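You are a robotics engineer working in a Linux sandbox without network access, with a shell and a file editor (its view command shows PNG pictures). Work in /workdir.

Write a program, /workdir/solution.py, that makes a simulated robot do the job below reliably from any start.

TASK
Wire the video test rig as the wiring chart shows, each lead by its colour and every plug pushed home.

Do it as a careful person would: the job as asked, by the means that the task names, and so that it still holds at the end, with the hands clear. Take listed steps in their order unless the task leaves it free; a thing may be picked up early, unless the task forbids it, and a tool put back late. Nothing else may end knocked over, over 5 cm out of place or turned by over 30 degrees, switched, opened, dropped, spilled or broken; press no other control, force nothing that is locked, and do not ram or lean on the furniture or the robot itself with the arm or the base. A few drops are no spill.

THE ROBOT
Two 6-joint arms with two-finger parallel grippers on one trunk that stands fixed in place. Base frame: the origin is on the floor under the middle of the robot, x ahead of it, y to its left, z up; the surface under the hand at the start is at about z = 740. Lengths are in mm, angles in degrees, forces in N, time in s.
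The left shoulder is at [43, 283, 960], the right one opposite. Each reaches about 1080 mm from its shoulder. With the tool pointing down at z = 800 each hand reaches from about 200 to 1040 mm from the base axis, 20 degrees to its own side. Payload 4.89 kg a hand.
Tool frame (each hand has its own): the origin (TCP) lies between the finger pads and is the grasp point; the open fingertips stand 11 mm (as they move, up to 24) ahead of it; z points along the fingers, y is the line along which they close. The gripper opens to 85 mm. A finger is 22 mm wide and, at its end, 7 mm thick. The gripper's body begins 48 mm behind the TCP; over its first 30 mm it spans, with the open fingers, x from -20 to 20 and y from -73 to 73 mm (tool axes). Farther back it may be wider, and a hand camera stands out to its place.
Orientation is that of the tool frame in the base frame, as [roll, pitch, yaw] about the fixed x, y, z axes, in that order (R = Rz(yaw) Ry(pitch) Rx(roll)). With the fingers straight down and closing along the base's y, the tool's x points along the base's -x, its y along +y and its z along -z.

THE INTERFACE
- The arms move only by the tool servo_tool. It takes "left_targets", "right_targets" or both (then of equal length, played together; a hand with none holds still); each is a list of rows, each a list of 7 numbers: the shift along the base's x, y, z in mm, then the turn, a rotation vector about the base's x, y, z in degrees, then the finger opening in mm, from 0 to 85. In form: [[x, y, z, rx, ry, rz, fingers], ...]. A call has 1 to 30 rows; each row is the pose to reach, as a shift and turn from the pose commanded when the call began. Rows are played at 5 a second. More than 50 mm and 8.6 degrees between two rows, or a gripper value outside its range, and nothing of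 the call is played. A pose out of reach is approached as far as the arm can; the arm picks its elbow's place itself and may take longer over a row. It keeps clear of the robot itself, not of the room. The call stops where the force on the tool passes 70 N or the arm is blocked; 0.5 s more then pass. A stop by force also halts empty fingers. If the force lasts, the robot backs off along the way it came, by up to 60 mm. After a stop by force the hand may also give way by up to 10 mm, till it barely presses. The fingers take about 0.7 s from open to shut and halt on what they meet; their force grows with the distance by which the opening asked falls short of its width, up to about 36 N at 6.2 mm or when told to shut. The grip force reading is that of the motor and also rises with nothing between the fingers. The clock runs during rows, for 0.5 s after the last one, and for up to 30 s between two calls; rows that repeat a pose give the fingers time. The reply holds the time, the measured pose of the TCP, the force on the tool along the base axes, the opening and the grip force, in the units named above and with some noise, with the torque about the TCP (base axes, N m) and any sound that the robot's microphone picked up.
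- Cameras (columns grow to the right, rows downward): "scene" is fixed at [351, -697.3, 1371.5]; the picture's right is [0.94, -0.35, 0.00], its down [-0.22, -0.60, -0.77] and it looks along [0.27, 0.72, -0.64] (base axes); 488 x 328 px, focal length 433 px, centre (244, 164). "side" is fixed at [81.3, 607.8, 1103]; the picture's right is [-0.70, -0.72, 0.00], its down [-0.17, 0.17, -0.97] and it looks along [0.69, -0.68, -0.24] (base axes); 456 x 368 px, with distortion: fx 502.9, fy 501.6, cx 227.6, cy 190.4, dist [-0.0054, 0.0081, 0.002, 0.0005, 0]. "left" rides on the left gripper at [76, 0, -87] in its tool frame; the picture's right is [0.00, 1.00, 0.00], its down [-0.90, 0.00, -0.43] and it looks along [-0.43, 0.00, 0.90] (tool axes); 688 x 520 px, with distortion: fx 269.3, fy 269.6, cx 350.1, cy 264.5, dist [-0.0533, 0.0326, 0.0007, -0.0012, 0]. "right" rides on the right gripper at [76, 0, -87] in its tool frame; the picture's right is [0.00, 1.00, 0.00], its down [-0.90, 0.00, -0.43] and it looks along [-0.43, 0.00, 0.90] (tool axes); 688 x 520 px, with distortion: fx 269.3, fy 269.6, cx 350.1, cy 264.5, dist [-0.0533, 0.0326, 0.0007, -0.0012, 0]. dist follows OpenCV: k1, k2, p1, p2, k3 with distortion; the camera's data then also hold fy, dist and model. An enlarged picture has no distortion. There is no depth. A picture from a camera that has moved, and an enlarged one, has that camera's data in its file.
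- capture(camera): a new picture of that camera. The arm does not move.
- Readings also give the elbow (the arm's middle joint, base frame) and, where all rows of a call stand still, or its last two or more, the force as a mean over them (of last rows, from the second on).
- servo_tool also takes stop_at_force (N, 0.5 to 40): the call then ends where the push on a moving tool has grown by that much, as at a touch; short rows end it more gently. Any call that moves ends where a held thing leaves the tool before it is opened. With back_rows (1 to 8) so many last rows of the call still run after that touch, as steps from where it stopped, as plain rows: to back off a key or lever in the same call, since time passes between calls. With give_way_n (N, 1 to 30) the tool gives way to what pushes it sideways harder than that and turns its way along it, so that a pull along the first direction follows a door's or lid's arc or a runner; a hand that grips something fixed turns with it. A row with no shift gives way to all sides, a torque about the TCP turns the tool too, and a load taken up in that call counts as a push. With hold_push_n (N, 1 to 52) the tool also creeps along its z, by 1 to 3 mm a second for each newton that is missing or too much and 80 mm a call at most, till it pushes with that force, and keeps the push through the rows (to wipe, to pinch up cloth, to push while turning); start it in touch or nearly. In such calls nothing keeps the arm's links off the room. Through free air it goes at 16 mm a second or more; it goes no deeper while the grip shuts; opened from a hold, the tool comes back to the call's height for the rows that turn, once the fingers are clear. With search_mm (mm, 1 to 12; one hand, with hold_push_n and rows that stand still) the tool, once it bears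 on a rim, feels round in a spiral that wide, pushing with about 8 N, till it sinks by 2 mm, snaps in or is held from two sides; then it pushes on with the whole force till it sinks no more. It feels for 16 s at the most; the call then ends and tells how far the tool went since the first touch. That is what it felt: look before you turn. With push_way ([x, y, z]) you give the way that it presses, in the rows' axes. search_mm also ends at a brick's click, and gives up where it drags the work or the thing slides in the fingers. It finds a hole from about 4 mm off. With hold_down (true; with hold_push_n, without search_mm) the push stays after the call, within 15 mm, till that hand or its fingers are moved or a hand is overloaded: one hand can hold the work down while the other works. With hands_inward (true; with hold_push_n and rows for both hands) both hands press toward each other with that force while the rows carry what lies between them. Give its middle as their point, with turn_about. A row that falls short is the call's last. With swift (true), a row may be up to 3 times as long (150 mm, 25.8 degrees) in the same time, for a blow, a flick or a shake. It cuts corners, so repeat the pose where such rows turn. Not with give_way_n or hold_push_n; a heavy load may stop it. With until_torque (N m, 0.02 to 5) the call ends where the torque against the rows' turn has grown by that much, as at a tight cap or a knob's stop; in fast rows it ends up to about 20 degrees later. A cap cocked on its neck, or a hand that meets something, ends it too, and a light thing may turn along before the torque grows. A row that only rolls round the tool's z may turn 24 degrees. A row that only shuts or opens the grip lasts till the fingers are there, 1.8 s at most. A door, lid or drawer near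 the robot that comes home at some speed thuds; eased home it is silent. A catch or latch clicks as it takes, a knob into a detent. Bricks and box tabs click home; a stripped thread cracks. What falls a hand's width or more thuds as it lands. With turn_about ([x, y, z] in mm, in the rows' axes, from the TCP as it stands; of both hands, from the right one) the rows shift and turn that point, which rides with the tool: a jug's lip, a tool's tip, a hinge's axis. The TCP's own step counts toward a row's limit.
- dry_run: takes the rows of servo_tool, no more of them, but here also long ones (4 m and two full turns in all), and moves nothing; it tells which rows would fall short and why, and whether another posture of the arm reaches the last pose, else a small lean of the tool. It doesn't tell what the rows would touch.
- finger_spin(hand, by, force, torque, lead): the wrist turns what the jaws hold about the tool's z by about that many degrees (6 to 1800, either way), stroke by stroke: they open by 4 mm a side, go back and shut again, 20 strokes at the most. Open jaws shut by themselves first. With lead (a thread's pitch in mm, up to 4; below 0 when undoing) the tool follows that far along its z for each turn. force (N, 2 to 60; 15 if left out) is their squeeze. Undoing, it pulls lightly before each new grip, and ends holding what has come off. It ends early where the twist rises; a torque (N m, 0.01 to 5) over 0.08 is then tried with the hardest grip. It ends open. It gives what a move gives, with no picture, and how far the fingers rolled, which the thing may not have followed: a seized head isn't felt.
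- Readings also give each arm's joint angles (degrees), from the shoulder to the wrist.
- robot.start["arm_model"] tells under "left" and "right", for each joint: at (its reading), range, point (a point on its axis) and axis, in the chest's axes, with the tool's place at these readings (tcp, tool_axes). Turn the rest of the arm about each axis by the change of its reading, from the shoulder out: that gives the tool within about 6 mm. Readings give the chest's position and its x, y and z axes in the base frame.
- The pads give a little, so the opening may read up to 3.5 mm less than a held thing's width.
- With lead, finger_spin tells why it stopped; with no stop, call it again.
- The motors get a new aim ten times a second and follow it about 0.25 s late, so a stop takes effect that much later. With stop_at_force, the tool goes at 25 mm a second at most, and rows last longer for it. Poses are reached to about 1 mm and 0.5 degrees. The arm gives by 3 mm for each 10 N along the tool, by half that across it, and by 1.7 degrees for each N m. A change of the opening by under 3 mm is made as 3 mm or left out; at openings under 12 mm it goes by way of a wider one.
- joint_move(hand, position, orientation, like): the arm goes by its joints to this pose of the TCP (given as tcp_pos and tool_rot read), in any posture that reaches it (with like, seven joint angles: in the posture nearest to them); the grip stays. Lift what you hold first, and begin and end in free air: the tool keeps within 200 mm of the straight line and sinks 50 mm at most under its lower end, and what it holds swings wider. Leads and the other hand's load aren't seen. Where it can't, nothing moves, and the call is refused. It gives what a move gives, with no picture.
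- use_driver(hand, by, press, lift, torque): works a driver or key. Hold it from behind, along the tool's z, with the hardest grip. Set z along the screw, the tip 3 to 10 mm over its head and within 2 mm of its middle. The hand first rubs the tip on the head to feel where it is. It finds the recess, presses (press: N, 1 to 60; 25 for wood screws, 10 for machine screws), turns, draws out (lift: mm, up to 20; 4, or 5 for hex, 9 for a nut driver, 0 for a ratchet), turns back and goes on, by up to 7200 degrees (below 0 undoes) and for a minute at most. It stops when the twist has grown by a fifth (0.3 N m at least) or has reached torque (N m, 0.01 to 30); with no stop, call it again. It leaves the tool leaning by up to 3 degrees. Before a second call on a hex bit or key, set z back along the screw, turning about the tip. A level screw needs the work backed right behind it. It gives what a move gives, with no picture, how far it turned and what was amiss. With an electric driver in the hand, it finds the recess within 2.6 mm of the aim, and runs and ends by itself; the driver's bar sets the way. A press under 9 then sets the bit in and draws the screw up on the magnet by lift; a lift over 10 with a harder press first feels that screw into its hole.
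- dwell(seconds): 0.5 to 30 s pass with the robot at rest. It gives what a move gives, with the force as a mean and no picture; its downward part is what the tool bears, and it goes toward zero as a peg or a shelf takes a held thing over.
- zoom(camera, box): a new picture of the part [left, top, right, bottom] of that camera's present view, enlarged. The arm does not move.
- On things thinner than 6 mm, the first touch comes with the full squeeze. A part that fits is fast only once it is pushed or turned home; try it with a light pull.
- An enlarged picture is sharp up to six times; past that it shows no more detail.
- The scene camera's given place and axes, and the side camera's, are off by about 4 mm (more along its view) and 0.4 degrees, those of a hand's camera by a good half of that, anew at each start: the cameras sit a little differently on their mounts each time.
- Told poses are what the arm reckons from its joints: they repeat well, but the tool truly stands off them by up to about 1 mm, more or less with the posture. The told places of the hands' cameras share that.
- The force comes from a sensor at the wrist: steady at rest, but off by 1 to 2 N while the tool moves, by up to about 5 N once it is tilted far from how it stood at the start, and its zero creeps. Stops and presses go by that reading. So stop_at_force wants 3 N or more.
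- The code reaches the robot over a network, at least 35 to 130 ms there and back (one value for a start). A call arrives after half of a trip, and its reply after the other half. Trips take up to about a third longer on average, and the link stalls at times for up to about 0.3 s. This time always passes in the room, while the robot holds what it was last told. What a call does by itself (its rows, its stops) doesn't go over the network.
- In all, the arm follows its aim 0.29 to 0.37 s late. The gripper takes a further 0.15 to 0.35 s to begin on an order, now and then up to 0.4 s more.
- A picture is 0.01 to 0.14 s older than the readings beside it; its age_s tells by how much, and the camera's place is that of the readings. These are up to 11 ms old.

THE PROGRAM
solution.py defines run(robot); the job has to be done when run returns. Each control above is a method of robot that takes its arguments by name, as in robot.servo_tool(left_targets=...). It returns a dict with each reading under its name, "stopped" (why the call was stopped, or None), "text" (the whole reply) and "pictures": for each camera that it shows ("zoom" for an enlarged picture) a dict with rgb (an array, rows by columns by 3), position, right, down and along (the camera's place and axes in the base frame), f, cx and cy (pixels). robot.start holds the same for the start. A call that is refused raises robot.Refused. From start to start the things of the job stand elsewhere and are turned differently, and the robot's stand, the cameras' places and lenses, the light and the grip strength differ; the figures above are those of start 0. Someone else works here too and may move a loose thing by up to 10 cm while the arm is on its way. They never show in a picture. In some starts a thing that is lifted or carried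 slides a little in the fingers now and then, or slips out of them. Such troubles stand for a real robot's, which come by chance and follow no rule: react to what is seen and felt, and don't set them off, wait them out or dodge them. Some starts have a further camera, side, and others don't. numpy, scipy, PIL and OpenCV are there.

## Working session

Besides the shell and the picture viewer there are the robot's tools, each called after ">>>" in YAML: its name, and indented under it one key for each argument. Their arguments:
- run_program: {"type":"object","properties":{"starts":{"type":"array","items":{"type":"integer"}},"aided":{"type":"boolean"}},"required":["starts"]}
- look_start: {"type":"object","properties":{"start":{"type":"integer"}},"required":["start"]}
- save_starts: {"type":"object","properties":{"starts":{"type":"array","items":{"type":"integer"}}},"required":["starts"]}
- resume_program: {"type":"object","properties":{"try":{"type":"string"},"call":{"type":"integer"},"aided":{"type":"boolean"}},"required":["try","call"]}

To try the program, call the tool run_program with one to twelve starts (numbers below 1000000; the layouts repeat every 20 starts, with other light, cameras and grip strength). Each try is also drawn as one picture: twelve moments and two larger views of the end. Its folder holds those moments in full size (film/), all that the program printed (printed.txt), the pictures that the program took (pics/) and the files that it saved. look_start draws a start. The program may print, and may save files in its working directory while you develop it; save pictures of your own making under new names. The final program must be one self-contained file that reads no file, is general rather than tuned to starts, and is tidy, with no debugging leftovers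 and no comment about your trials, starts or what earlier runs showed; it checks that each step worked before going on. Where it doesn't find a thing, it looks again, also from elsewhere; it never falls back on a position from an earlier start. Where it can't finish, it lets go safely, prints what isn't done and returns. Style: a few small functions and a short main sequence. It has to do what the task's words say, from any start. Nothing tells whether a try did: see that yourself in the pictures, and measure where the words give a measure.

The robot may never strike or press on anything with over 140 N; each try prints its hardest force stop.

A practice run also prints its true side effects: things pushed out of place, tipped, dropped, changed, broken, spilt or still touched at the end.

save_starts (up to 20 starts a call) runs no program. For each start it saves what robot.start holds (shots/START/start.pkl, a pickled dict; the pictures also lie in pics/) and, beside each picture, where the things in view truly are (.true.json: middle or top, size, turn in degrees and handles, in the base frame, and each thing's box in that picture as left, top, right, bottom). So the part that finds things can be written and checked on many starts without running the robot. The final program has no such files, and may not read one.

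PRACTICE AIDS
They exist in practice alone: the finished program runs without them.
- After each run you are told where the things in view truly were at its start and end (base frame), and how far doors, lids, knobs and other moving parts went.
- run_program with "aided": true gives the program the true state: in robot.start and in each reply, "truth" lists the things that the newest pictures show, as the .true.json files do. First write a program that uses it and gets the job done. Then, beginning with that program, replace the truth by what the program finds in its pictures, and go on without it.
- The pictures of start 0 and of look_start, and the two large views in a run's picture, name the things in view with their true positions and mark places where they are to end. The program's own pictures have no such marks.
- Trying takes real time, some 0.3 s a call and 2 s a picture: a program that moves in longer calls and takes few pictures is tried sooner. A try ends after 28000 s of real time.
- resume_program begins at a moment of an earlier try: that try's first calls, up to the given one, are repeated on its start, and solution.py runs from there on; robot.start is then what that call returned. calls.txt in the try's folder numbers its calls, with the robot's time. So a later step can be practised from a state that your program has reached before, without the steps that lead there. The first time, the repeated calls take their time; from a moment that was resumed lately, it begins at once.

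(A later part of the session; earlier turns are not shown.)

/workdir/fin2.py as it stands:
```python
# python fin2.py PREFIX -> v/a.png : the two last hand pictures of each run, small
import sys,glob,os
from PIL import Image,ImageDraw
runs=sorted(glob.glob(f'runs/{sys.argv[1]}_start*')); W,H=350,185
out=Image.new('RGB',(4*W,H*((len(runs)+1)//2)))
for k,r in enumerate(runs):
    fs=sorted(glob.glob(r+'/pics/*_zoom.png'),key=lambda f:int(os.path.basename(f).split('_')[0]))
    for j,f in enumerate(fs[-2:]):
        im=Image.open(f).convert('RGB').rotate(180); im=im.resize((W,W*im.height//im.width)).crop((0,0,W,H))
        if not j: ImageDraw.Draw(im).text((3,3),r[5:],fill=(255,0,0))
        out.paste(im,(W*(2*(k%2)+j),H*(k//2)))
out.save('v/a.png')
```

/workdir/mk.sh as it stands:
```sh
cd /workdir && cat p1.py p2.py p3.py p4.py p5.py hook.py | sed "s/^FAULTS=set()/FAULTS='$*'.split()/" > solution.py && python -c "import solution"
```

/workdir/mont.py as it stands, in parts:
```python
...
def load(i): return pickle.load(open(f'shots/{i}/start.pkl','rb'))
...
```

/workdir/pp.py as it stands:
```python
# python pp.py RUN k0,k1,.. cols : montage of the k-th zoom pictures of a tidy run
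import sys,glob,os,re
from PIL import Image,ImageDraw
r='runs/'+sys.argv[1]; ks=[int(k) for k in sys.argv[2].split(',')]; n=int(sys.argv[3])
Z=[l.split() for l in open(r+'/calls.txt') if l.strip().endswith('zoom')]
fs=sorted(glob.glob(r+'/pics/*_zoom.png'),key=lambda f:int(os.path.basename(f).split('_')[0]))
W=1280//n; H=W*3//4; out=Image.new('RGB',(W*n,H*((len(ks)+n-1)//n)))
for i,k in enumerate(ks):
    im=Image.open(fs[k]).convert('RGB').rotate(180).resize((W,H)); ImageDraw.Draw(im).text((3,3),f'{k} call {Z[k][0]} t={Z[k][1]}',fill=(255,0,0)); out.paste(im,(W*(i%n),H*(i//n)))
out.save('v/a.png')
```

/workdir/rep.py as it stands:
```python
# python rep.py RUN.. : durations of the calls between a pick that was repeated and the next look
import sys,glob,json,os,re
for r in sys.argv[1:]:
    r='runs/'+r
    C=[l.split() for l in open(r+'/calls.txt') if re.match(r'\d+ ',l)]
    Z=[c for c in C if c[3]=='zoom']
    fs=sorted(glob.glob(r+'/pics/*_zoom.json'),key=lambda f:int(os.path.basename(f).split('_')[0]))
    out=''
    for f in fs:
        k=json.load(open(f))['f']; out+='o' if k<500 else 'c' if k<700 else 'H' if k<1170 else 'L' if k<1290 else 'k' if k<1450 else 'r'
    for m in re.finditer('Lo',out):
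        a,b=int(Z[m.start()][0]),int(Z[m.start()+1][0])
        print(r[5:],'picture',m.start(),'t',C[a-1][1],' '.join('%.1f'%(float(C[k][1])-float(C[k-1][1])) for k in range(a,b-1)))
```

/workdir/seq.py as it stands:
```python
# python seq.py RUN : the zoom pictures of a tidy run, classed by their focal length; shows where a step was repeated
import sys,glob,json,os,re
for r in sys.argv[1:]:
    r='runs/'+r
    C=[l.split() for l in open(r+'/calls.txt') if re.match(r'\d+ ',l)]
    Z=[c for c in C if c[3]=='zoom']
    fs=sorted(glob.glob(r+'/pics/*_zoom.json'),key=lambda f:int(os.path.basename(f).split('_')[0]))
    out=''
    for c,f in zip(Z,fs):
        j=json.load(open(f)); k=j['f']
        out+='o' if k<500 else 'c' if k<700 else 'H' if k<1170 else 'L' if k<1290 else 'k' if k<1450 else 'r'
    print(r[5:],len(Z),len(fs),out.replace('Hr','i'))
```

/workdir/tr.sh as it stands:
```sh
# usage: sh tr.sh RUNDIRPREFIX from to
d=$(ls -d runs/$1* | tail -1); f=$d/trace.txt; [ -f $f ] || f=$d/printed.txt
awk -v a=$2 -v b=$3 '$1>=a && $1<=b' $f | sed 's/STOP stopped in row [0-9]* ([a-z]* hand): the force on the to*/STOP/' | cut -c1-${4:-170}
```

View /workdir/v/a.png

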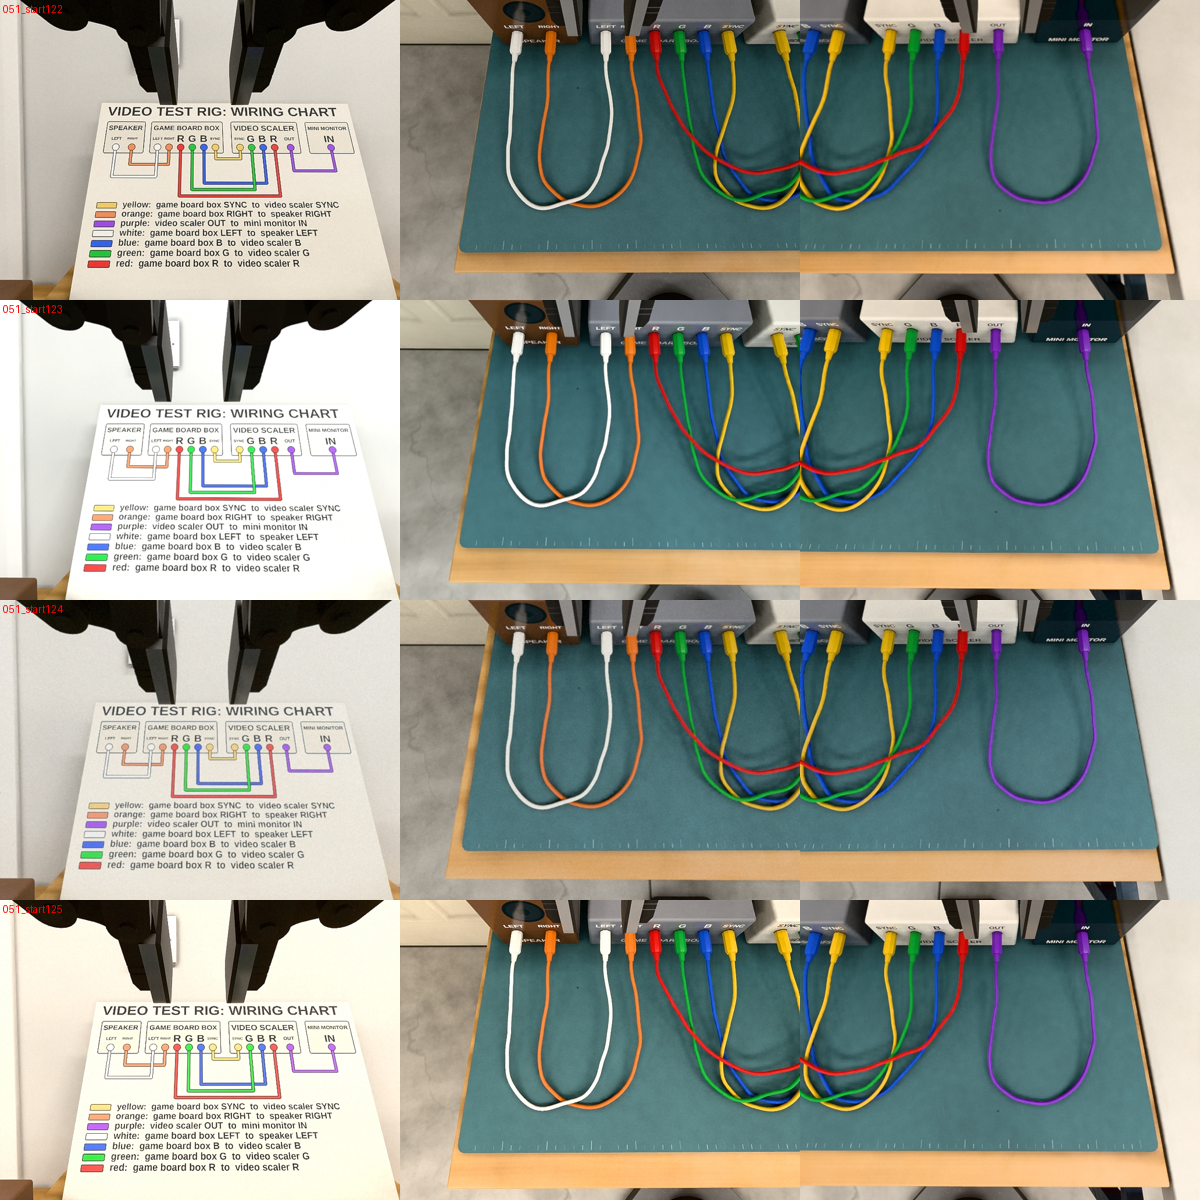

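```bash
cd /workdir; cmp solution.py sol_v4.py
```

```text
(no output)
```

>>> run_program:
  starts: [130,131,132,133,134,135,136,137,138,139]

```text
start 130: the program ran to its end; ended at 935 s after 415 calls; force stops 0; side effects: none; picture: runs/052_start130/film.png
truly, at the start (base frame, mm): video lead middle [703.0, 68.0, 753.0]; jack plug middle [542.0, 235.0, 756.0], turned -24.0 degrees; jack plug middle [863.0, -100.0, 756.0], turned 30.0 degrees; audio lead middle [781.0, -59.0, 753.0]; jack plug middle [620.0, 108.0, 756.0], turned -26.0 degrees; jack plug middle [942.0, -226.0, 756.0], turned -4.0 degrees; video lead middle [666.0, 16.0, 753.0]; jack plug middle [505.0, 183.0, 756.0], turned -26.0 degrees; jack plug middle [827.0, -151.0, 756.0], turned -4.0 degrees; video lead middle [727.0, -92.0, 753.0]; jack plug middle [566.0, 75.0, 756.0], turned -23.0 degrees; jack plug middle [888.0, -259.0, 756.0], turned 19.0 degrees; audio lead middle [609.0, -14.0, 753.0]; jack plug middle [448.0, 153.0, 756.0], turned 5.0 degrees; jack plug middle [770.0, -181.0, 756.0], turned 25.0 degrees; video lead middle [690.0, -144.0, 753.0]
truly, at the end (base frame, mm): video lead middle [698.0, -58.0, 769.0]; jack plug middle [727.0, 83.0, 792.0], turned 111.0 degrees; jack plug middle [841.0, -36.0, 792.0], turned -72.0 degrees; audio lead middle [537.0, 107.0, 770.0]; jack plug middle [589.0, 227.0, 792.0], turned 122.0 degrees; jack plug middle [660.0, 152.0, 792.0], turned -64.0 degrees; video lead middle [843.0, -211.0, 770.0]; jack plug middle [894.0, -90.0, 792.0], turned -46.0 degrees; jack plug middle [971.0, -171.0, 792.0], turned -82.0 degrees; video lead middle [696.0, -40.0, 778.0]; jack plug middle [683.0, 130.0,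 792.0], turned 93.0 degrees; jack plug middle [863.0, -58.0, 792.0], turned 157.0 degrees; audio lead middle [510.0, 134.0, 772.0]; jack plug middle [559.0, 258.0, 792.0], turned 150.0 degrees; jack plug middle [638.0, 176.0, 792.0], turned -2.0 degrees; video lead middle [683.0, -46.0, 770.0]

start 131: the program ran to its end; ended at 923 s after 398 calls; force stops 0; side effects: none; picture: runs/052_start131/film.png
truly, at the start (base frame, mm): video lead middle [696.0, 97.0, 753.0]; jack plug middle [693.0, 329.0, 756.0], turned -67.0 degrees; jack plug middle [697.0, -135.0, 756.0], turned -13.0 degrees; audio lead middle [666.0, -50.0, 753.0]; jack plug middle [664.0, 182.0, 756.0], turned -69.0 degrees; jack plug middle [668.0, -282.0, 756.0], turned -47.0 degrees; video lead middle [633.0, 84.0, 753.0]; jack plug middle [631.0, 316.0, 756.0], turned -69.0 degrees; jack plug middle [636.0, -148.0, 756.0], turned -47.0 degrees; video lead middle [604.0, -36.0, 753.0]; jack plug middle [602.0, 196.0, 756.0], turned -66.0 degrees; jack plug middle [606.0, -268.0, 756.0], turned -25.0 degrees; audio lead middle [572.0, 102.0, 753.0]; jack plug middle [569.0, 334.0, 756.0], turned -39.0 degrees; jack plug middle [573.0, -130.0, 756.0], turned -18.0 degrees; video lead middle [542.0, -49.0, 753.0]
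truly, at the end (base frame, mm): video lead middle [606.0, 9.0, 769.0]; jack plug middle [724.0, 91.0, 792.0], turned 67.0 degrees; jack plug middle [725.0, -73.0, 792.0], turned 108.0 degrees; audio lead middle [602.0, 239.0, 770.0]; jack plug middle [722.0, 290.0, 792.0], turned 71.0 degrees; jack plug middle [723.0, 187.0, 792.0], turned 115.0 degrees; video lead middle [606.0, -205.0, 770.0]; jack plug middle [726.0, -149.0, 792.0], turned -43.0 degrees; jack plug middle [727.0, -261.0, 792.0], turned 166.0 degrees; video lead middle [617.0, 23.0, 778.0]; jack plug middle [723.0, 155.0, 792.0], turned 58.0 degrees; jack plug middle [726.0, -105.0, 792.0], turned -117.0 degrees; audio lead middle [601.0, 278.0, 772.0]; jack plug middle [722.0, 334.0, 792.0], turned -156.0 degrees; jack plug middle [723.0, 220.0, 792.0], turned -4.0 degrees; video lead middle [603.0, 28.0, 770.0]

start 132: the program ran to its end; ended at 904 s after 409 calls; force stops 0; side effects: none; picture: runs/052_start132/film.png
truly, at the start (base frame, mm): video lead middle [674.0, 40.0, 753.0]; jack plug middle [673.0, 272.0, 756.0], turned -68.0 degrees; jack plug middle [674.0, -192.0, 756.0], turned -14.0 degrees; audio lead middle [643.0, -106.0, 753.0]; jack plug middle [642.0, 126.0, 756.0], turned -69.0 degrees; jack plug middle [643.0, -338.0, 756.0], turned -47.0 degrees; video lead middle [611.0, 28.0, 753.0]; jack plug middle [611.0, 260.0, 756.0], turned -69.0 degrees; jack plug middle [612.0, -204.0, 756.0], turned -47.0 degrees; video lead middle [581.0, -92.0, 753.0]; jack plug middle [580.0, 140.0, 756.0], turned -67.0 degrees; jack plug middle [581.0, -324.0, 756.0], turned -25.0 degrees; audio lead middle [550.0, 46.0, 753.0]; jack plug middle [549.0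, 278.0, 756.0], turned -39.0 degrees; jack plug middle [550.0, -186.0, 756.0], turned -18.0 degrees; video lead middle [519.0, -104.0, 753.0]
truly, at the end (base frame, mm): video lead middle [584.0, -47.0, 769.0]; jack plug middle [702.0, 34.0, 792.0], turned 35.0 degrees; jack plug middle [702.0, -130.0, 792.0], turned 126.0 degrees; audio lead middle [581.0, 183.0, 770.0]; jack plug middle [702.0, 233.0, 792.0], turned 80.0 degrees; jack plug middle [702.0, 130.0, 792.0], turned -157.0 degrees; video lead middle [582.0, -261.0, 770.0]; jack plug middle [703.0, -206.0, 792.0], turned -29.0 degrees; jack plug middle [703.0, -318.0, 792.0], turned -113.0 degrees; video lead middle [595.0, -33.0, 778.0]; jack plug middle [702.0, 98.0, 792.0], turned 43.0 degrees; jack plug middle [702.0, -162.0, 792.0], turned 138.0 degrees; audio lead middle [581.0, 222.0, 772.0]; jack plug middle [702.0, 277.0, 792.0], turned -107.0 degrees; jack plug middle [702.0, 162.0, 792.0], turned -3.0 degrees; video lead middle [581.0, -29.0, 770.0]

start 133: the program ran to its end; ended at 892 s after 402 calls; force stops 0; side effects: none; picture: runs/052_start133/film.png
truly, at the start (base frame, mm): video lead middle [690.0, 94.0, 753.0]; jack plug middle [697.0, 326.0, 756.0], turned -70.0 degrees; jack plug middle [682.0, -138.0, 756.0], turned -16.0 degrees; audio lead middle [654.0, -50.0, 753.0]; jack plug middle [661.0, 181.0, 756.0], turned -71.0 degrees; jack plug middle [647.0, -282.0, 756.0], turned -49.0 degrees; video lead middle [627.0, 84.0, 753.0]; jack plug middle [635.0, 316.0, 756.0], turned -71.0 degrees; jack plug middle [620.0, -148.0, 756.0], turned -49.0 degrees; video lead middle [593.0, -35.0, 753.0]; jack plug middle [600.0, 197.0, 756.0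], turned -68.0 degrees; jack plug middle [585.0, -266.0, 756.0], turned -27.0 degrees; audio lead middle [566.0, 104.0, 753.0]; jack plug middle [573.0, 336.0, 756.0], turned -41.0 degrees; jack plug middle [559.0, -128.0, 756.0], turned -20.0 degrees; video lead middle [530.0, -44.0, 753.0]
truly, at the end (base frame, mm): video lead middle [597.0, 10.0, 769.0]; jack plug middle [718.0, 88.0, 792.0], turned 10.0 degrees; jack plug middle [713.0, -77.0, 792.0], turned 107.0 degrees; audio lead middle [602.0, 240.0, 770.0]; jack plug middle [724.0, 286.0, 792.0], turned 80.0 degrees; jack plug middle [721.0, 183.0, 792.0], turned 124.0 degrees; video lead middle [588.0, -203.0, 770.0]; jack plug middle [710.0, -153.0, 792.0], turned -59.0 degrees; jack plug middle [707.0, -264.0, 792.0], turned 159.0 degrees; video lead middle [609.0, 24.0, 778.0]; jack plug middle [720.0, 151.0, 792.0], turned 41.0 degrees; jack plug middle [712.0, -109.0, 792.0], turned -101.0 degrees; audio lead middle [603.0, 279.0, 772.0]; jack plug middle [726.0, 330.0, 792.0], turned 137.0 degrees; jack plug middle [722.0, 215.0, 792.0], turned -100.0 degrees; video lead middle [595.0, 29.0, 770.0]

start 134: the program ran to its end; ended at 944 s after 431 calls; force stops 0; side effects: none; picture: runs/052_start134/film.png
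truly, at the start (base frame, mm): video lead middle [741.0, -6.0, 753.0]; jack plug middle [738.0, 226.0, 756.0], turned -67.0 degrees; jack plug middle [743.0, -238.0, 756.0], turned -13.0 degrees; audio lead middle [711.0, -153.0, 753.0]; jack plug middle [708.0, 79.0, 756.0], turned -69.0 degrees; jack plug middle [714.0, -385.0, 756.0], turned -47.0 degrees; video lead middle [679.0, -19.0, 753.0]; jack plug middle [676.0, 213.0, 756.0], turned -69.0 degrees; jack plug middle [681.0, -251.0, 756.0], turned -47.0 degrees; video lead middle [649.0, -139.0, 753.0]; jack plug middle [646.0, 92.0, 756.0], turned -66.0 degrees; jack plug middle [652.0, -372.0, 756.0], turned -24.0 degrees; audio lead middle [617.0, -2.0, 753.0]; jack plug middle [614.0, 230.0, 756.0], turned -39.0 degrees; jack plug middle [619.0, -234.0, 756.0], turned -18.0 degrees; video lead middle [587.0, -152.0, 753.0]
truly, at the end (base frame, mm): video lead middle [651.0, -95.0, 769.0]; jack plug middle [769.0, -13.0, 792.0], turned -22.0 degrees; jack plug middle [771.0, -177.0, 792.0], turned 100.0 degrees; audio lead middle [647.0, 135.0, 770.0]; jack plug middle [767.0, 187.0, 792.0], turned -2.0 degrees; jack plug middle [768.0, 83.0, 792.0], turned 161.0 degrees; video lead middle [652.0, -308.0, 770.0]; jack plug middle [772.0, -253.0, 792.0], turned -87.0 degrees; jack plug middle [773.0, -364.0, 792.0], turned -153.0 degrees; video lead middle [663.0, -81.0, 778.0]; jack plug middle [768.0, 51.0, 792.0], turned -9.0 degrees; jack plug middle [771.0, -209.0, 792.0], turned -127.0 degrees; audio lead middle [646.0, 174.0, 772.0]; jack plug middle [766.0, 231.0, 792.0], turned 98.0 degrees; jack plug middle [768.0, 115.0, 792.0], turned -33.0 degrees; video lead middle [649.0, -76.0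, 770.0]

start 135: the program ran to its end; ended at 949 s after 403 calls; force stops 0; side effects: none; picture: runs/052_start135/film.png
truly, at the start (base frame, mm): video lead middle [689.0, 3.0, 753.0]; jack plug middle [695.0, 235.0, 756.0], turned -149.0 degrees; jack plug middle [683.0, -229.0, 756.0], turned 5.0 degrees; audio lead middle [654.0, -142.0, 753.0]; jack plug middle [660.0, 89.0, 756.0], turned -143.0 degrees; jack plug middle [649.0, -374.0, 756.0], turned 11.0 degrees; video lead middle [627.0, -8.0, 753.0]; jack plug middle [633.0, 224.0, 756.0], turned -142.0 degrees; jack plug middle [621.0, -240.0, 756.0], turned 9.0 degrees; video lead middle [593.0, -127.0, 753.0]; jack plug middle [599.0, 105.0, 756.0], turned -140.0 degrees; jack plug middle [587.0, -359.0, 756.0], turned 9.0 degrees; audio lead middle [565.0, 12.0, 753.0]; jack plug middle [571.0, 244.0, 756.0], turned -135.0 degrees; jack plug middle [559.0, -220.0, 756.0], turned 8.0 degrees; video lead middle [530.0, -137.0, 753.0]
truly, at the end (base frame, mm): video lead middle [597.0, -82.0, 769.0]; jack plug middle [717.0, -4.0, 792.0], turned 76.0 degrees; jack plug middle [713.0, -168.0, 792.0], turned -137.0 degrees; audio lead middle [600.0, 148.0, 770.0]; jack plug middle [722.0, 195.0, 792.0], turned 63.0 degrees; jack plug middle [719.0, 92.0, 792.0], turned 125.0 degrees; video lead middle [590.0, -295.0, 770.0]; jack plug middle [711.0, -244.0, 792.0], turned 72.0 degrees; jack plug middle [708.0, -356.0, 792.0], turned 179.0 degrees; video lead middle [608.0, -68.0, 778.0]; jack plug middle [719.0, 60.0, 792.0], turned -51.0 degrees; jack plug middle [712.0, -200.0, 792.0], turned -148.0 degrees; audio lead middle [601.0, 187.0, 772.0]; jack plug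 middle [724.0, 239.0, 792.0], turned 115.0 degrees; jack plug middle [720.0, 124.0, 792.0], turned -66.0 degrees; video lead middle [595.0, -64.0, 770.0]

start 136: the program ran to its end; ended at 924 s after 399 calls; force stops 0; side effects: none; picture: runs/052_start136/film.png
truly, at the start (base frame, mm): video lead middle [692.0, 98.0, 753.0]; jack plug middle [692.0, 330.0, 756.0], turned -59.0 degrees; jack plug middle [692.0, -134.0, 756.0], turned -20.0 degrees; audio lead middle [661.0, -48.0, 753.0]; jack plug middle [661.0, 184.0, 756.0], turned -62.0 degrees; jack plug middle [661.0, -280.0, 756.0], turned -53.0 degrees; video lead middle [630.0, 86.0, 753.0]; jack plug middle [630.0, 318.0, 756.0], turned -62.0 degrees; jack plug middle [630.0, -146.0, 756.0], turned -53.0 degrees; video lead middle [599.0, -34.0, 753.0]; jack plug middle [599.0, 198.0, 756.0], turned -63.0 degrees; jack plug middle [599.0, -266.0, 756.0], turned -32.0 degrees; audio lead middle [568.0, 104.0, 753.0]; jack plug middle [568.0, 336.0, 756.0], turned -40.0 degrees; jack plug middle [568.0, -128.0, 756.0], turned -24.0 degrees; video lead middle [537.0, -46.0, 753.0]
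truly, at the end (base frame, mm): video lead middle [602.0, 11.0, 769.0]; jack plug middle [720.0, 92.0, 792.0], turned 78.0 degrees; jack plug middle [720.0, -72.0, 792.0], turned 99.0 degrees; audio lead middle [599.0, 241.0, 770.0]; jack plug middle [721.0, 291.0, 792.0], turned 84.0 degrees; jack plug middle [719.0, 188.0, 792.0], turned 142.0 degrees; video lead middle [600.0, -202.0, 770.0]; jack plug middle [720.0, -148.0, 792.0], turned 81.0 degrees; jack plug middle [720.0, -260.0, 792.0], turned 113.0 degrees; video lead middle [613.0, 25.0, 778.0]; jack plug middle [720.0, 156.0, 792.0], turned 20.0 degrees; jack plug middle [720.0, -104.0, 792.0], turned -111.0 degrees; audio lead middle [599.0, 279.0, 772.0]; jack plug middle [720.0, 335.0, 792.0], turned 123.0 degrees; jack plug middle [719.0, 220.0, 792.0], turned 56.0 degrees; video lead middle [600.0, 29.0, 770.0]

start 137: the program ran to its end; ended at 1036 s after 440 calls; force stops 0; side effects: none; picture: runs/052_start137/film.png
truly, at the start (base frame, mm): video lead middle [692.0, 98.0, 753.0]; jack plug middle [692.0, 330.0, 756.0], turned -59.0 degrees; jack plug middle [692.0, -134.0, 756.0], turned -20.0 degrees; audio lead middle [661.0, -48.0, 753.0]; jack plug middle [661.0, 184.0, 756.0], turned -62.0 degrees; jack plug middle [661.0, -280.0, 756.0], turned -53.0 degrees; video lead middle [630.0, 86.0, 753.0]; jack plug middle [630.0, 318.0, 756.0], turned -62.0 degrees; jack plug middle [630.0, -146.0, 756.0], turned -53.0 degrees; video lead middle [599.0, -34.0, 753.0]; jack plug middle [599.0, 198.0, 756.0], turned -63.0 degrees; jack plug middle [599.0, -266.0, 756.0], turned -32.0 degrees; audio lead middle [568.0, 104.0, 753.0]; jack plug middle [568.0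, 336.0, 756.0], turned -40.0 degrees; jack plug middle [568.0, -128.0, 756.0], turned -24.0 degrees; video lead middle [537.0, -46.0, 753.0]
truly, at the end (base frame, mm): video lead middle [603.0, 11.0, 769.0]; jack plug middle [721.0, 92.0, 792.0], turned 69.0 degrees; jack plug middle [721.0, -72.0, 792.0], turned 107.0 degrees; audio lead middle [600.0, 237.0, 771.0]; jack plug middle [722.0, 290.0, 792.0], turned -90.0 degrees; jack plug middle [722.0, 188.0, 792.0], turned -126.0 degrees; video lead middle [601.0, -202.0, 770.0]; jack plug middle [721.0, -148.0, 792.0], turned 5.0 degrees; jack plug middle [721.0, -260.0, 792.0], turned -112.0 degrees; video lead middle [614.0, 25.0, 778.0]; jack plug middle [722.0, 156.0, 792.0], turned 58.0 degrees; jack plug middle [721.0, -104.0, 792.0], turned -143.0 degrees; audio lead middle [601.0, 280.0, 772.0]; jack plug middle [722.0, 334.0, 792.0], turned 178.0 degrees; jack plug middle [722.0, 220.0, 792.0], turned 22.0 degrees; video lead middle [600.0, 29.0, 770.0]

start 138: the program ran to its end; ended at 952 s after 408 calls; force stops 0; side effects: none; picture: runs/052_start138/film.png
truly, at the start (base frame, mm): video lead middle [692.0, 98.0, 753.0]; jack plug middle [692.0, 330.0, 756.0], turned -59.0 degrees; jack plug middle [692.0, -134.0, 756.0], turned -20.0 degrees; audio lead middle [661.0, -48.0, 753.0]; jack plug middle [661.0, 184.0, 756.0], turned -62.0 degrees; jack plug middle [661.0, -280.0, 756.0], turned -53.0 degrees; video lead middle [630.0, 86.0, 753.0]; jack plug middle [630.0, 318.0, 756.0], turned -62.0 degrees; jack plug middle [630.0, -146.0, 756.0], turned -53.0 degrees; video lead middle [599.0, -34.0, 753.0]; jack plug middle [599.0, 198.0, 756.0], turned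 -63.0 degrees; jack plug middle [599.0, -266.0, 756.0], turned -32.0 degrees; audio lead middle [568.0, 104.0, 753.0]; jack plug middle [568.0, 336.0, 756.0], turned -40.0 degrees; jack plug middle [568.0, -128.0, 756.0], turned -24.0 degrees; video lead middle [537.0, -46.0, 753.0]
truly, at the end (base frame, mm): video lead middle [602.0, 11.0, 769.0]; jack plug middle [720.0, 92.0, 792.0], turned 64.0 degrees; jack plug middle [720.0, -72.0, 792.0], turned 101.0 degrees; audio lead middle [600.0, 241.0, 770.0]; jack plug middle [721.0, 291.0, 792.0], turned 78.0 degrees; jack plug middle [720.0, 188.0, 792.0], turned 152.0 degrees; video lead middle [600.0, -202.0, 770.0]; jack plug middle [720.0, -148.0, 792.0], turned 49.0 degrees; jack plug middle [720.0, -260.0, 792.0], turned 108.0 degrees; video lead middle [613.0, 25.0, 778.0]; jack plug middle [720.0, 156.0, 792.0], turned 41.0 degrees; jack plug middle [720.0, -104.0, 792.0], turned 118.0 degrees; audio lead middle [599.0, 280.0, 772.0]; jack plug middle [721.0, 335.0, 792.0], turned 152.0 degrees; jack plug middle [720.0, 220.0, 792.0], turned 15.0 degrees; video lead middle [600.0, 30.0, 770.0]

start 139: the program ran to its end; ended at 893 s after 407 calls; force stops 0; side effects: none; picture: runs/052_start139/film.png
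truly, at the start (base frame, mm): video lead middle [692.0, 98.0, 753.0]; jack plug middle [692.0, 330.0, 756.0], turned -59.0 degrees; jack plug middle [692.0, -134.0, 756.0], turned -20.0 degrees; audio lead middle [661.0, -48.0, 753.0]; jack plug middle [661.0, 184.0, 756.0], turned -62.0 degrees; jack plug middle [661.0, -280.0, 756.0], turned -53.0 degrees; video lead middle [630.0, 86.0, 753.0]; jack plug middle [630.0, 318.0, 756.0], turned -62.0 degrees; jack plug middle [630.0, -146.0, 756.0], turned -53.0 degrees; video lead middle [599.0, -34.0, 753.0]; jack plug middle [599.0, 198.0, 756.0], turned -63.0 degrees; jack plug middle [599.0, -266.0, 756.0], turned -32.0 degrees; audio lead middle [568.0, 104.0, 753.0]; jack plug middle [568.0, 336.0, 756.0], turned -40.0 degrees; jack plug middle [568.0, -128.0, 756.0], turned -24.0 degrees; video lead middle [537.0, -46.0, 753.0]
truly, at the end (base frame, mm): video lead middle [602.0, 11.0, 769.0]; jack plug middle [720.0, 92.0, 792.0], turned 78.0 degrees; jack plug middle [720.0, -72.0, 792.0], turned 100.0 degrees; audio lead middle [600.0, 241.0, 770.0]; jack plug middle [720.0, 291.0, 792.0], turned 73.0 degrees; jack plug middle [720.0, 188.0, 792.0], turned -178.0 degrees; video lead middle [600.0, -202.0, 770.0]; jack plug middle [720.0, -148.0, 792.0], turned 30.0 degrees; jack plug middle [720.0, -260.0, 792.0], turned 162.0 degrees; video lead middle [613.0, 25.0, 778.0]; jack plug middle [720.0, 156.0, 792.0], turned 17.0 degrees; jack plug middle [720.0, -104.0, 792.0], turned 109.0 degrees; audio lead middle [599.0, 280.0, 772.0]; jack plug middle [720.0, 335.0, 792.0], turned -135.0 degrees; jack plug middle [720.0, 220.0, 792.0], turned 51.0 degrees; video lead middle [599.0, 29.0, 770.0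]
```

```bash
cd /workdir; python seq.py $(ls -d runs/052_* | xargs -n1 basename) | cut -c1-200; python rep.py $(ls -d runs/052_* | xargs -n1 basename); wc -c runs/05[12]_*/printed.txt | tail -1; python fin2.py 052; cp v/a.png v/end052.png
```

```text
052_start130 101 101 kkoooocooooooooooooooooooooLLLLiiooooLLLLiiooLLLLiiooLLLLiiooLLLLiiooLLLLiiiooLLLLiioo
052_start131 93 93 kkoooocooooooooooooooooLLLLiiooLLLLiiooLLLLiiooLLLLiiooLLLLiiooLLLLiiooLLLLiioo
052_start132 101 101 kkoooocooooooooooooooooLLLLiiiooLLLLiiooLLLLiiiooLLLLiiiooLLLLiiooLLLLiiiooLLLLiioo
052_start133 95 95 kkoooocooooooooooooooooLLLLiiooLLLLiiiooLLLLiiooLLLLiiooLLLLiiooLLLLiiooLLLLiioo
052_start134 109 109 kkoooocooooooooooooooooooLLLLiiiiooLLLLiiooLLLLiiiooLLLLiiiooLLLLiiooLLLLiiiooLLLLiiioooo
052_start135 95 95 kkoooocooooooooooooooooLLLLiiooLLLLiiooLLLLiiooLLLLiiooLLLLiiooLLLLiiiooLLLLiioo
052_start136 93 93 kkoooocooooooooooooooooLLLLiiooLLLLiiooLLLLiiooLLLLiiooLLLLiiooLLLLiiooLLLLiioo
052_start137 103 103 kkoooocooooooooooooooooLLLLiiooLLLLiiooLLLLiiooLLLLiiooLLLLiiooooLLiooLLLLiiooLLLLiiioo
052_start138 95 95 kkoooocooooooooooooooooLLLLiiooLLLLiiooLLLLiiiooLLLLiiooLLLLiiooLLLLiiooLLLLiioo
052_start139 99 99 kkoooocooooooooooooooooLLLLiiooLLLLiiiooLLLLiiiooLLLLiiooLLLLiiooLLLLiiooLLLLiioooo
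0 total
```

View /workdir/v/end052.png

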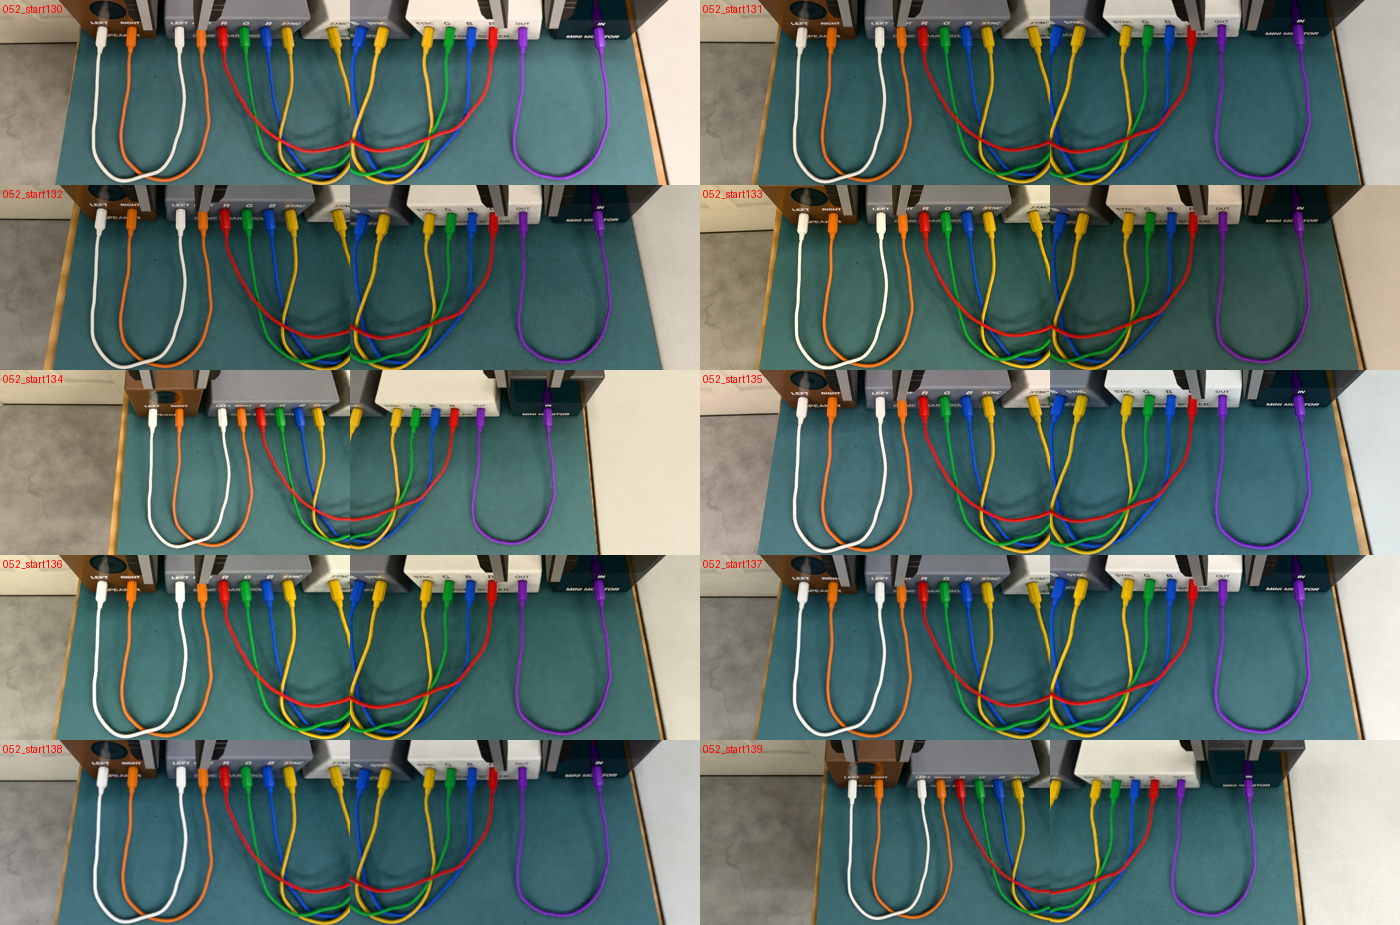

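View /workdir/runs/052_start137/film.png

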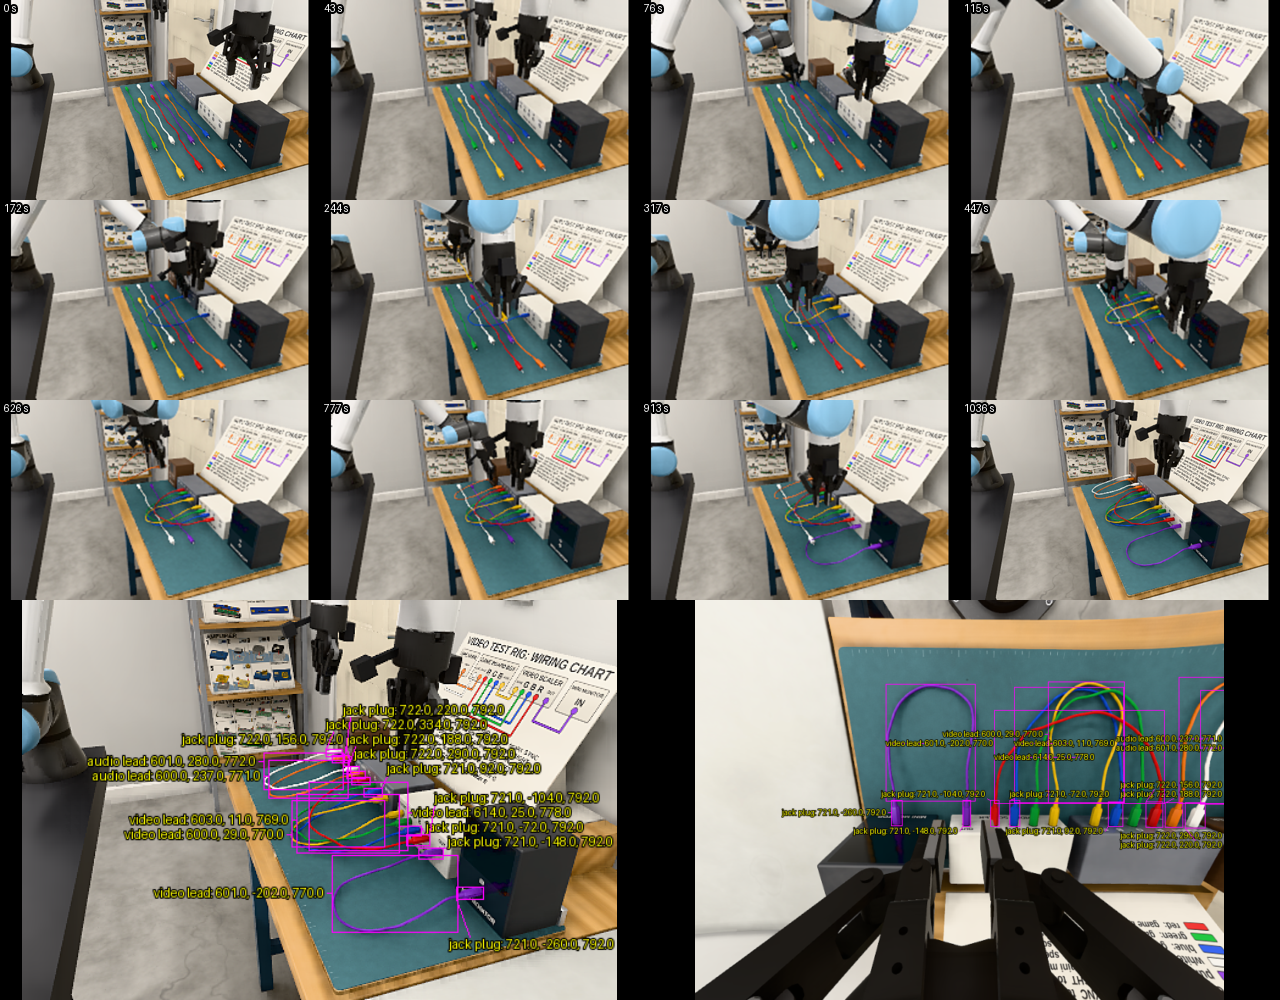

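```bash
cd /workdir && python - <<'E'
import glob,json,os,re
r='runs/052_start137'
C=[l.split() for l in open(r+'/calls.txt') if re.match(r'\d+ ',l)]
Z=[c for c in C if c[3]=='zoom']
fs=sorted(glob.glob(r+'/pics/*_zoom.json'),key=lambda f:int(os.path.basename(f).split('_')[0]))
out=''
for f in fs:
    k=json.load(open(f))['f']; out+='o' if k<500 else 'c' if k<700 else 'H' if k<1170 else 'L' if k<1290 else 'k' if k<1450 else 'r'
m=re.search('ooooLLH',out); print(m.start(),out[m.start()-8:m.end()+3])
a,b=int(Z[m.start()-4][0]),int(Z[m.start()][0])
print(' '.join('%s:%s%.1f'%(C[k][0],C[k][3][0],float(C[k][1])-float(C[k-1][1])) for k in range(a-1,b)))
os.system('python pp.py 052_start137 %s 3'%','.join(str(m.start()+d) for d in (-4,-2,-1,0,2,4)))
E
```

```text
71 LLLLHrHrooooLLHroo
274:z0.1 275:z1.7 276:s1.6 277:s1.2 278:s1.1 279:s3.0 280:s17.4 281:s2.6 282:s3.2 283:s3.1 284:s3.2 285:s3.1 286:s2.4 287:s1.3 288:s1.7 289:s1.8 290:s1.9 291:s2.2 292:d0.1 293:s1.8 294:s1.8 295:z0.1 296:z0.4 297:s1.7 298:s1.2 299:s1.1 300:s4.3 301:s3.9 302:s1.7 303:s2.0 304:s2.9 305:z0.1
```

View /workdir/v/a.png

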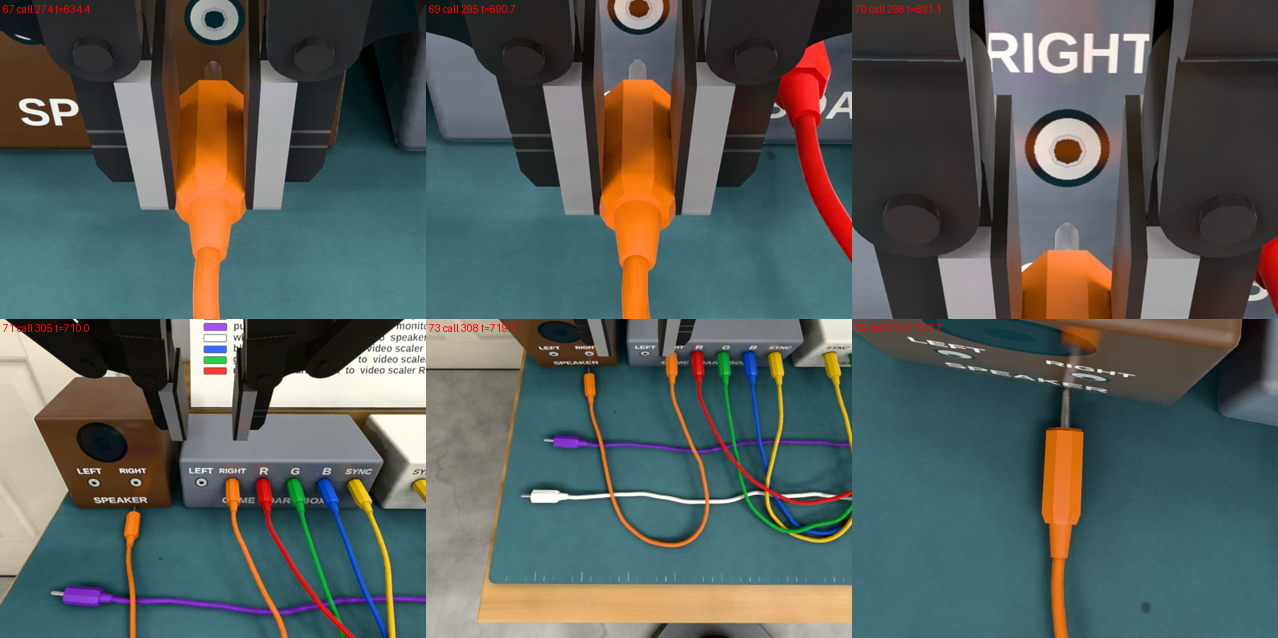

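```bash
cd /workdir; sh mk.sh
```

```text
(no output)
```

>>> run_program:
  starts: [137]
  aided: true

```text
start 137: the program ran to its end; ended at 929 s after 398 calls; force stops 0; side effects: none; picture: runs/053_start137/film.png
truly, at the start (base frame, mm): video lead middle [692.0, 98.0, 753.0]; jack plug middle [692.0, 330.0, 756.0], turned -59.0 degrees; jack plug middle [692.0, -134.0, 756.0], turned -20.0 degrees; audio lead middle [661.0, -48.0, 753.0]; jack plug middle [661.0, 184.0, 756.0], turned -62.0 degrees; jack plug middle [661.0, -280.0, 756.0], turned -53.0 degrees; video lead middle [630.0, 86.0, 753.0]; jack plug middle [630.0, 318.0, 756.0], turned -62.0 degrees; jack plug middle [630.0, -146.0, 756.0], turned -53.0 degrees; video lead middle [599.0, -34.0, 753.0]; jack plug middle [599.0, 198.0, 756.0], turned -63.0 degrees; jack plug middle [599.0, -266.0, 756.0], turned -32.0 degrees; audio lead middle [568.0, 104.0, 753.0]; jack plug middle [568.0, 336.0, 756.0], turned -40.0 degrees; jack plug middle [568.0, -128.0, 756.0], turned -24.0 degrees; video lead middle [537.0, -46.0, 753.0]
truly, at the end (base frame, mm): video lead middle [602.0, 10.0, 769.0]; jack plug middle [720.0, 91.0, 792.0], turned 53.0 degrees; jack plug middle [720.0, -72.0, 792.0], turned 153.0 degrees; audio lead middle [600.0, 240.0, 770.0]; jack plug middle [720.0, 291.0, 792.0], turned 75.0 degrees; jack plug middle [720.0, 187.0, 792.0], turned 150.0 degrees; video lead middle [600.0, -201.0, 770.0]; jack plug middle [720.0, -148.0, 792.0], turned 61.0 degrees; jack plug middle [720.0, -260.0, 792.0], turned 110.0 degrees; video lead middle [613.0, 25.0, 778.0]; jack plug middle [720.0, 155.0, 792.0], turned 21.0 degrees; jack plug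 middle [720.0, -104.0, 792.0], turned -134.0 degrees; audio lead middle [599.0, 279.0, 772.0]; jack plug middle [720.0, 335.0, 792.0], turned 144.0 degrees; jack plug middle [720.0, 219.0, 792.0], turned 34.0 degrees; video lead middle [599.0, 29.0, 770.0]
snapped 14 max gap 3.5
```

```bash
cd /workdir && cp sol_v4.py solution.py && cat dev.py | head -5; cat dbg.py; sh tr.sh 053_start137 560 680 200 | grep -v plan; ls runs/053_start137/pics | head -3; cat runs/052_start137/pics/$(ls runs/052_start137/pics | grep zoom.json | sort -n | sed -n 68p)
```

```text
exec(''.join(open(f).read() for f in('p1.py','p2.py','p3.py','p4.py','p5.py','dbg.py')))
import pickle, glob, time
from PIL import Image
np.set_printoptions(precision=2,suppress=True,linewidth=200)
def T(pr):
    t=np.eye(4); t[:3,3]=pr[0]; t[:3,:3]=pr[1]; return t
def draw(view,pose,pts,col=(255,0,255),im=None):
    im=u8(view.rgb) if im is None else im
    for u,v in view.project(apply(pose,pts)): cv2.circle(im,(int(u*16),int(v*16)),20,col,-1,cv2.LINE_AA,4)
    return im
def montage(ims,cols,sc=1,rot=True,names=None,out='v/a.png'):
    o=[]
    for k,i in enumerate(ims):
        if i.dtype!=np.uint8: i=u8(i if i.max()>2 else i*255)
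        if i.ndim==2: i=np.dstack([i]*3)
        i=cv2.resize(np.ascontiguousarray(i[::-1,::-1] if rot else i),None,fx=sc,fy=sc,interpolation=cv2.INTER_AREA)
        if names: cv2.putText(i,str(names[k]),(3,14),0,0.5,(255,0,255),1)
        o.append(i)
    w=max(i.shape[1] for i in o); h=max(i.shape[0] for i in o)
    M=np.zeros((h*((len(o)+cols-1)//cols),w*cols,3),np.uint8)
    for k,i in enumerate(o): M[(k//cols)*h:(k//cols)*h+i.shape[0],(k%cols)*w:(k%cols)*w+i.shape[1]]=i
    Image.fromarray(M).save(out)
def loadlog(run):
    L=pickle.load(open(sorted(glob.glob(f'runs/{run}*'))[-1]+'/log.pkl','rb'))
    tint={}
    for e in L:
        if 'jpg' in e:
            e['pic']=dict(rgb=cv2.imdecode(e['jpg'],1),right=e['axes'][0],down=e['axes'][1],along=e['axes'][2],f=e['f'],cx=e['c'][0],cy=e['c'][1])
            if e['who']=='calibrate':
                g=fit_pads(View(e['pic'],e['position'],1),e['tool'],e['gap'])[2]; tint[e['hand']]=g/g[1]
    L=[Lazy(e) for e in L]
    for e in L:
        if 'jpg' in e: e['tint']=1 if e['who']=='calibrate' else tint.get(e['hand'],1)
    return L
def overlay(e):
    im=u8(e['view'].rgb)
    for k,c,p0,p,con in e['fits']:
        pts=np.vstack([outline(e['view'],p,g)[0] for g in ([PLUG_BODY,PLUG_TAIL,PLUG_PIN],[PLUG_BODY[PLUG_BODY[:,2]>6.4]],[PLUG_BODY[-8:]])]) if k=='plug' else np.vstack([circle(0,RING,16),circle(0,HOLE,8)])
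        draw(e['view'],p,pts,im=im)
    return im

def ang(p): y,l,q=Rotation.from_matrix(p[:3,:3]).as_euler('ZXY',degrees=True); return np.array([y,l,-q])

def u8(a): return np.ascontiguousarray(np.clip(a,0,255).astype(np.uint8))

class Lazy(dict):
    def __contains__(self,k): return dict.__contains__(self,'jpg' if k=='view' else k)
    def __missing__(self,k):
        if k!='view': raise KeyError(k)
        self['view']=View(self['pic'],self['position'],self['tint']); return self['view']
  563    set_down l [-70.2 147.6  24.2] F[-0.4 -0.8  0.8] g22.1 STOP
  567    draw_out l [-88.2 147.7  24.7] F[-0.5 -0.1  0.8] g12.7 
  572    set_down l [-89.8 138.2  26.7] F[ 0.2 -0.2  1.2] g21.6 STOP
  575 pick orange right
  577    #251,253 plug orange c0.56 a[-83.4  -0.   -0.9] at [ -68.9 -330.3    6.4]
  597    set_down r [ -71.1 -308.4   26. ] F[-0.7  0.   0.7] g22.1 STOP
  600 carry True
  631 insert left orange
  634    #265 held orange c0.29 d[ 1.5 -0.  -0.6] a[ 0.2 -0.  -0. ]
  634    #266 ring c0.56 d[ 0.5  0.7 -0.5] at [  0.6 254.   41.8]
  643    enter l tip [ 9.5  0.2 -0.4] F[-1.4 -0.3  0.3] g12.7 STOP
  647    press_home l tip [15.5  0.1 -0.5] F[-1.6  1.2 -1.4] g12.7 STOP heard: snap
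  653 insert right orange
  656    #277 held orange c0.50 d[-0.  -0.1 -0.8] a[-0.1  0.   0.4]
  656    #278 ring c0.50 d[ 1.1 -0.4  0. ] at [  1.  150.3  42.3]
  665    enter r tip [10.2 -0.  -0.8] F[ 0.1 -0.1 -0.6] g12.7 STOP
  669    press_home r tip [15.8  0.3 -1. ] F[-1.4 -2.1 -0.9] g12.7 STOP heard: snap
  672 wire purple
  672 take 100
  679 pick purple left
  680    #290,292 plug purple c0.49 a[86.4  0.1  2.7] at [-100.4  294.9    6.8]
000_left.json
000_left.png
000_right.json
{"position": [583.3, 290.3, 879.1], "right": [-0.0087, 1.0, 0.003], "down": [0.7704, 0.0048, 0.6376], "along": [0.6375, 0.0079, -0.7704], "f": 1137.1, "cx": 322.3, "cy": 70.0, "age_s": 0.037}
```

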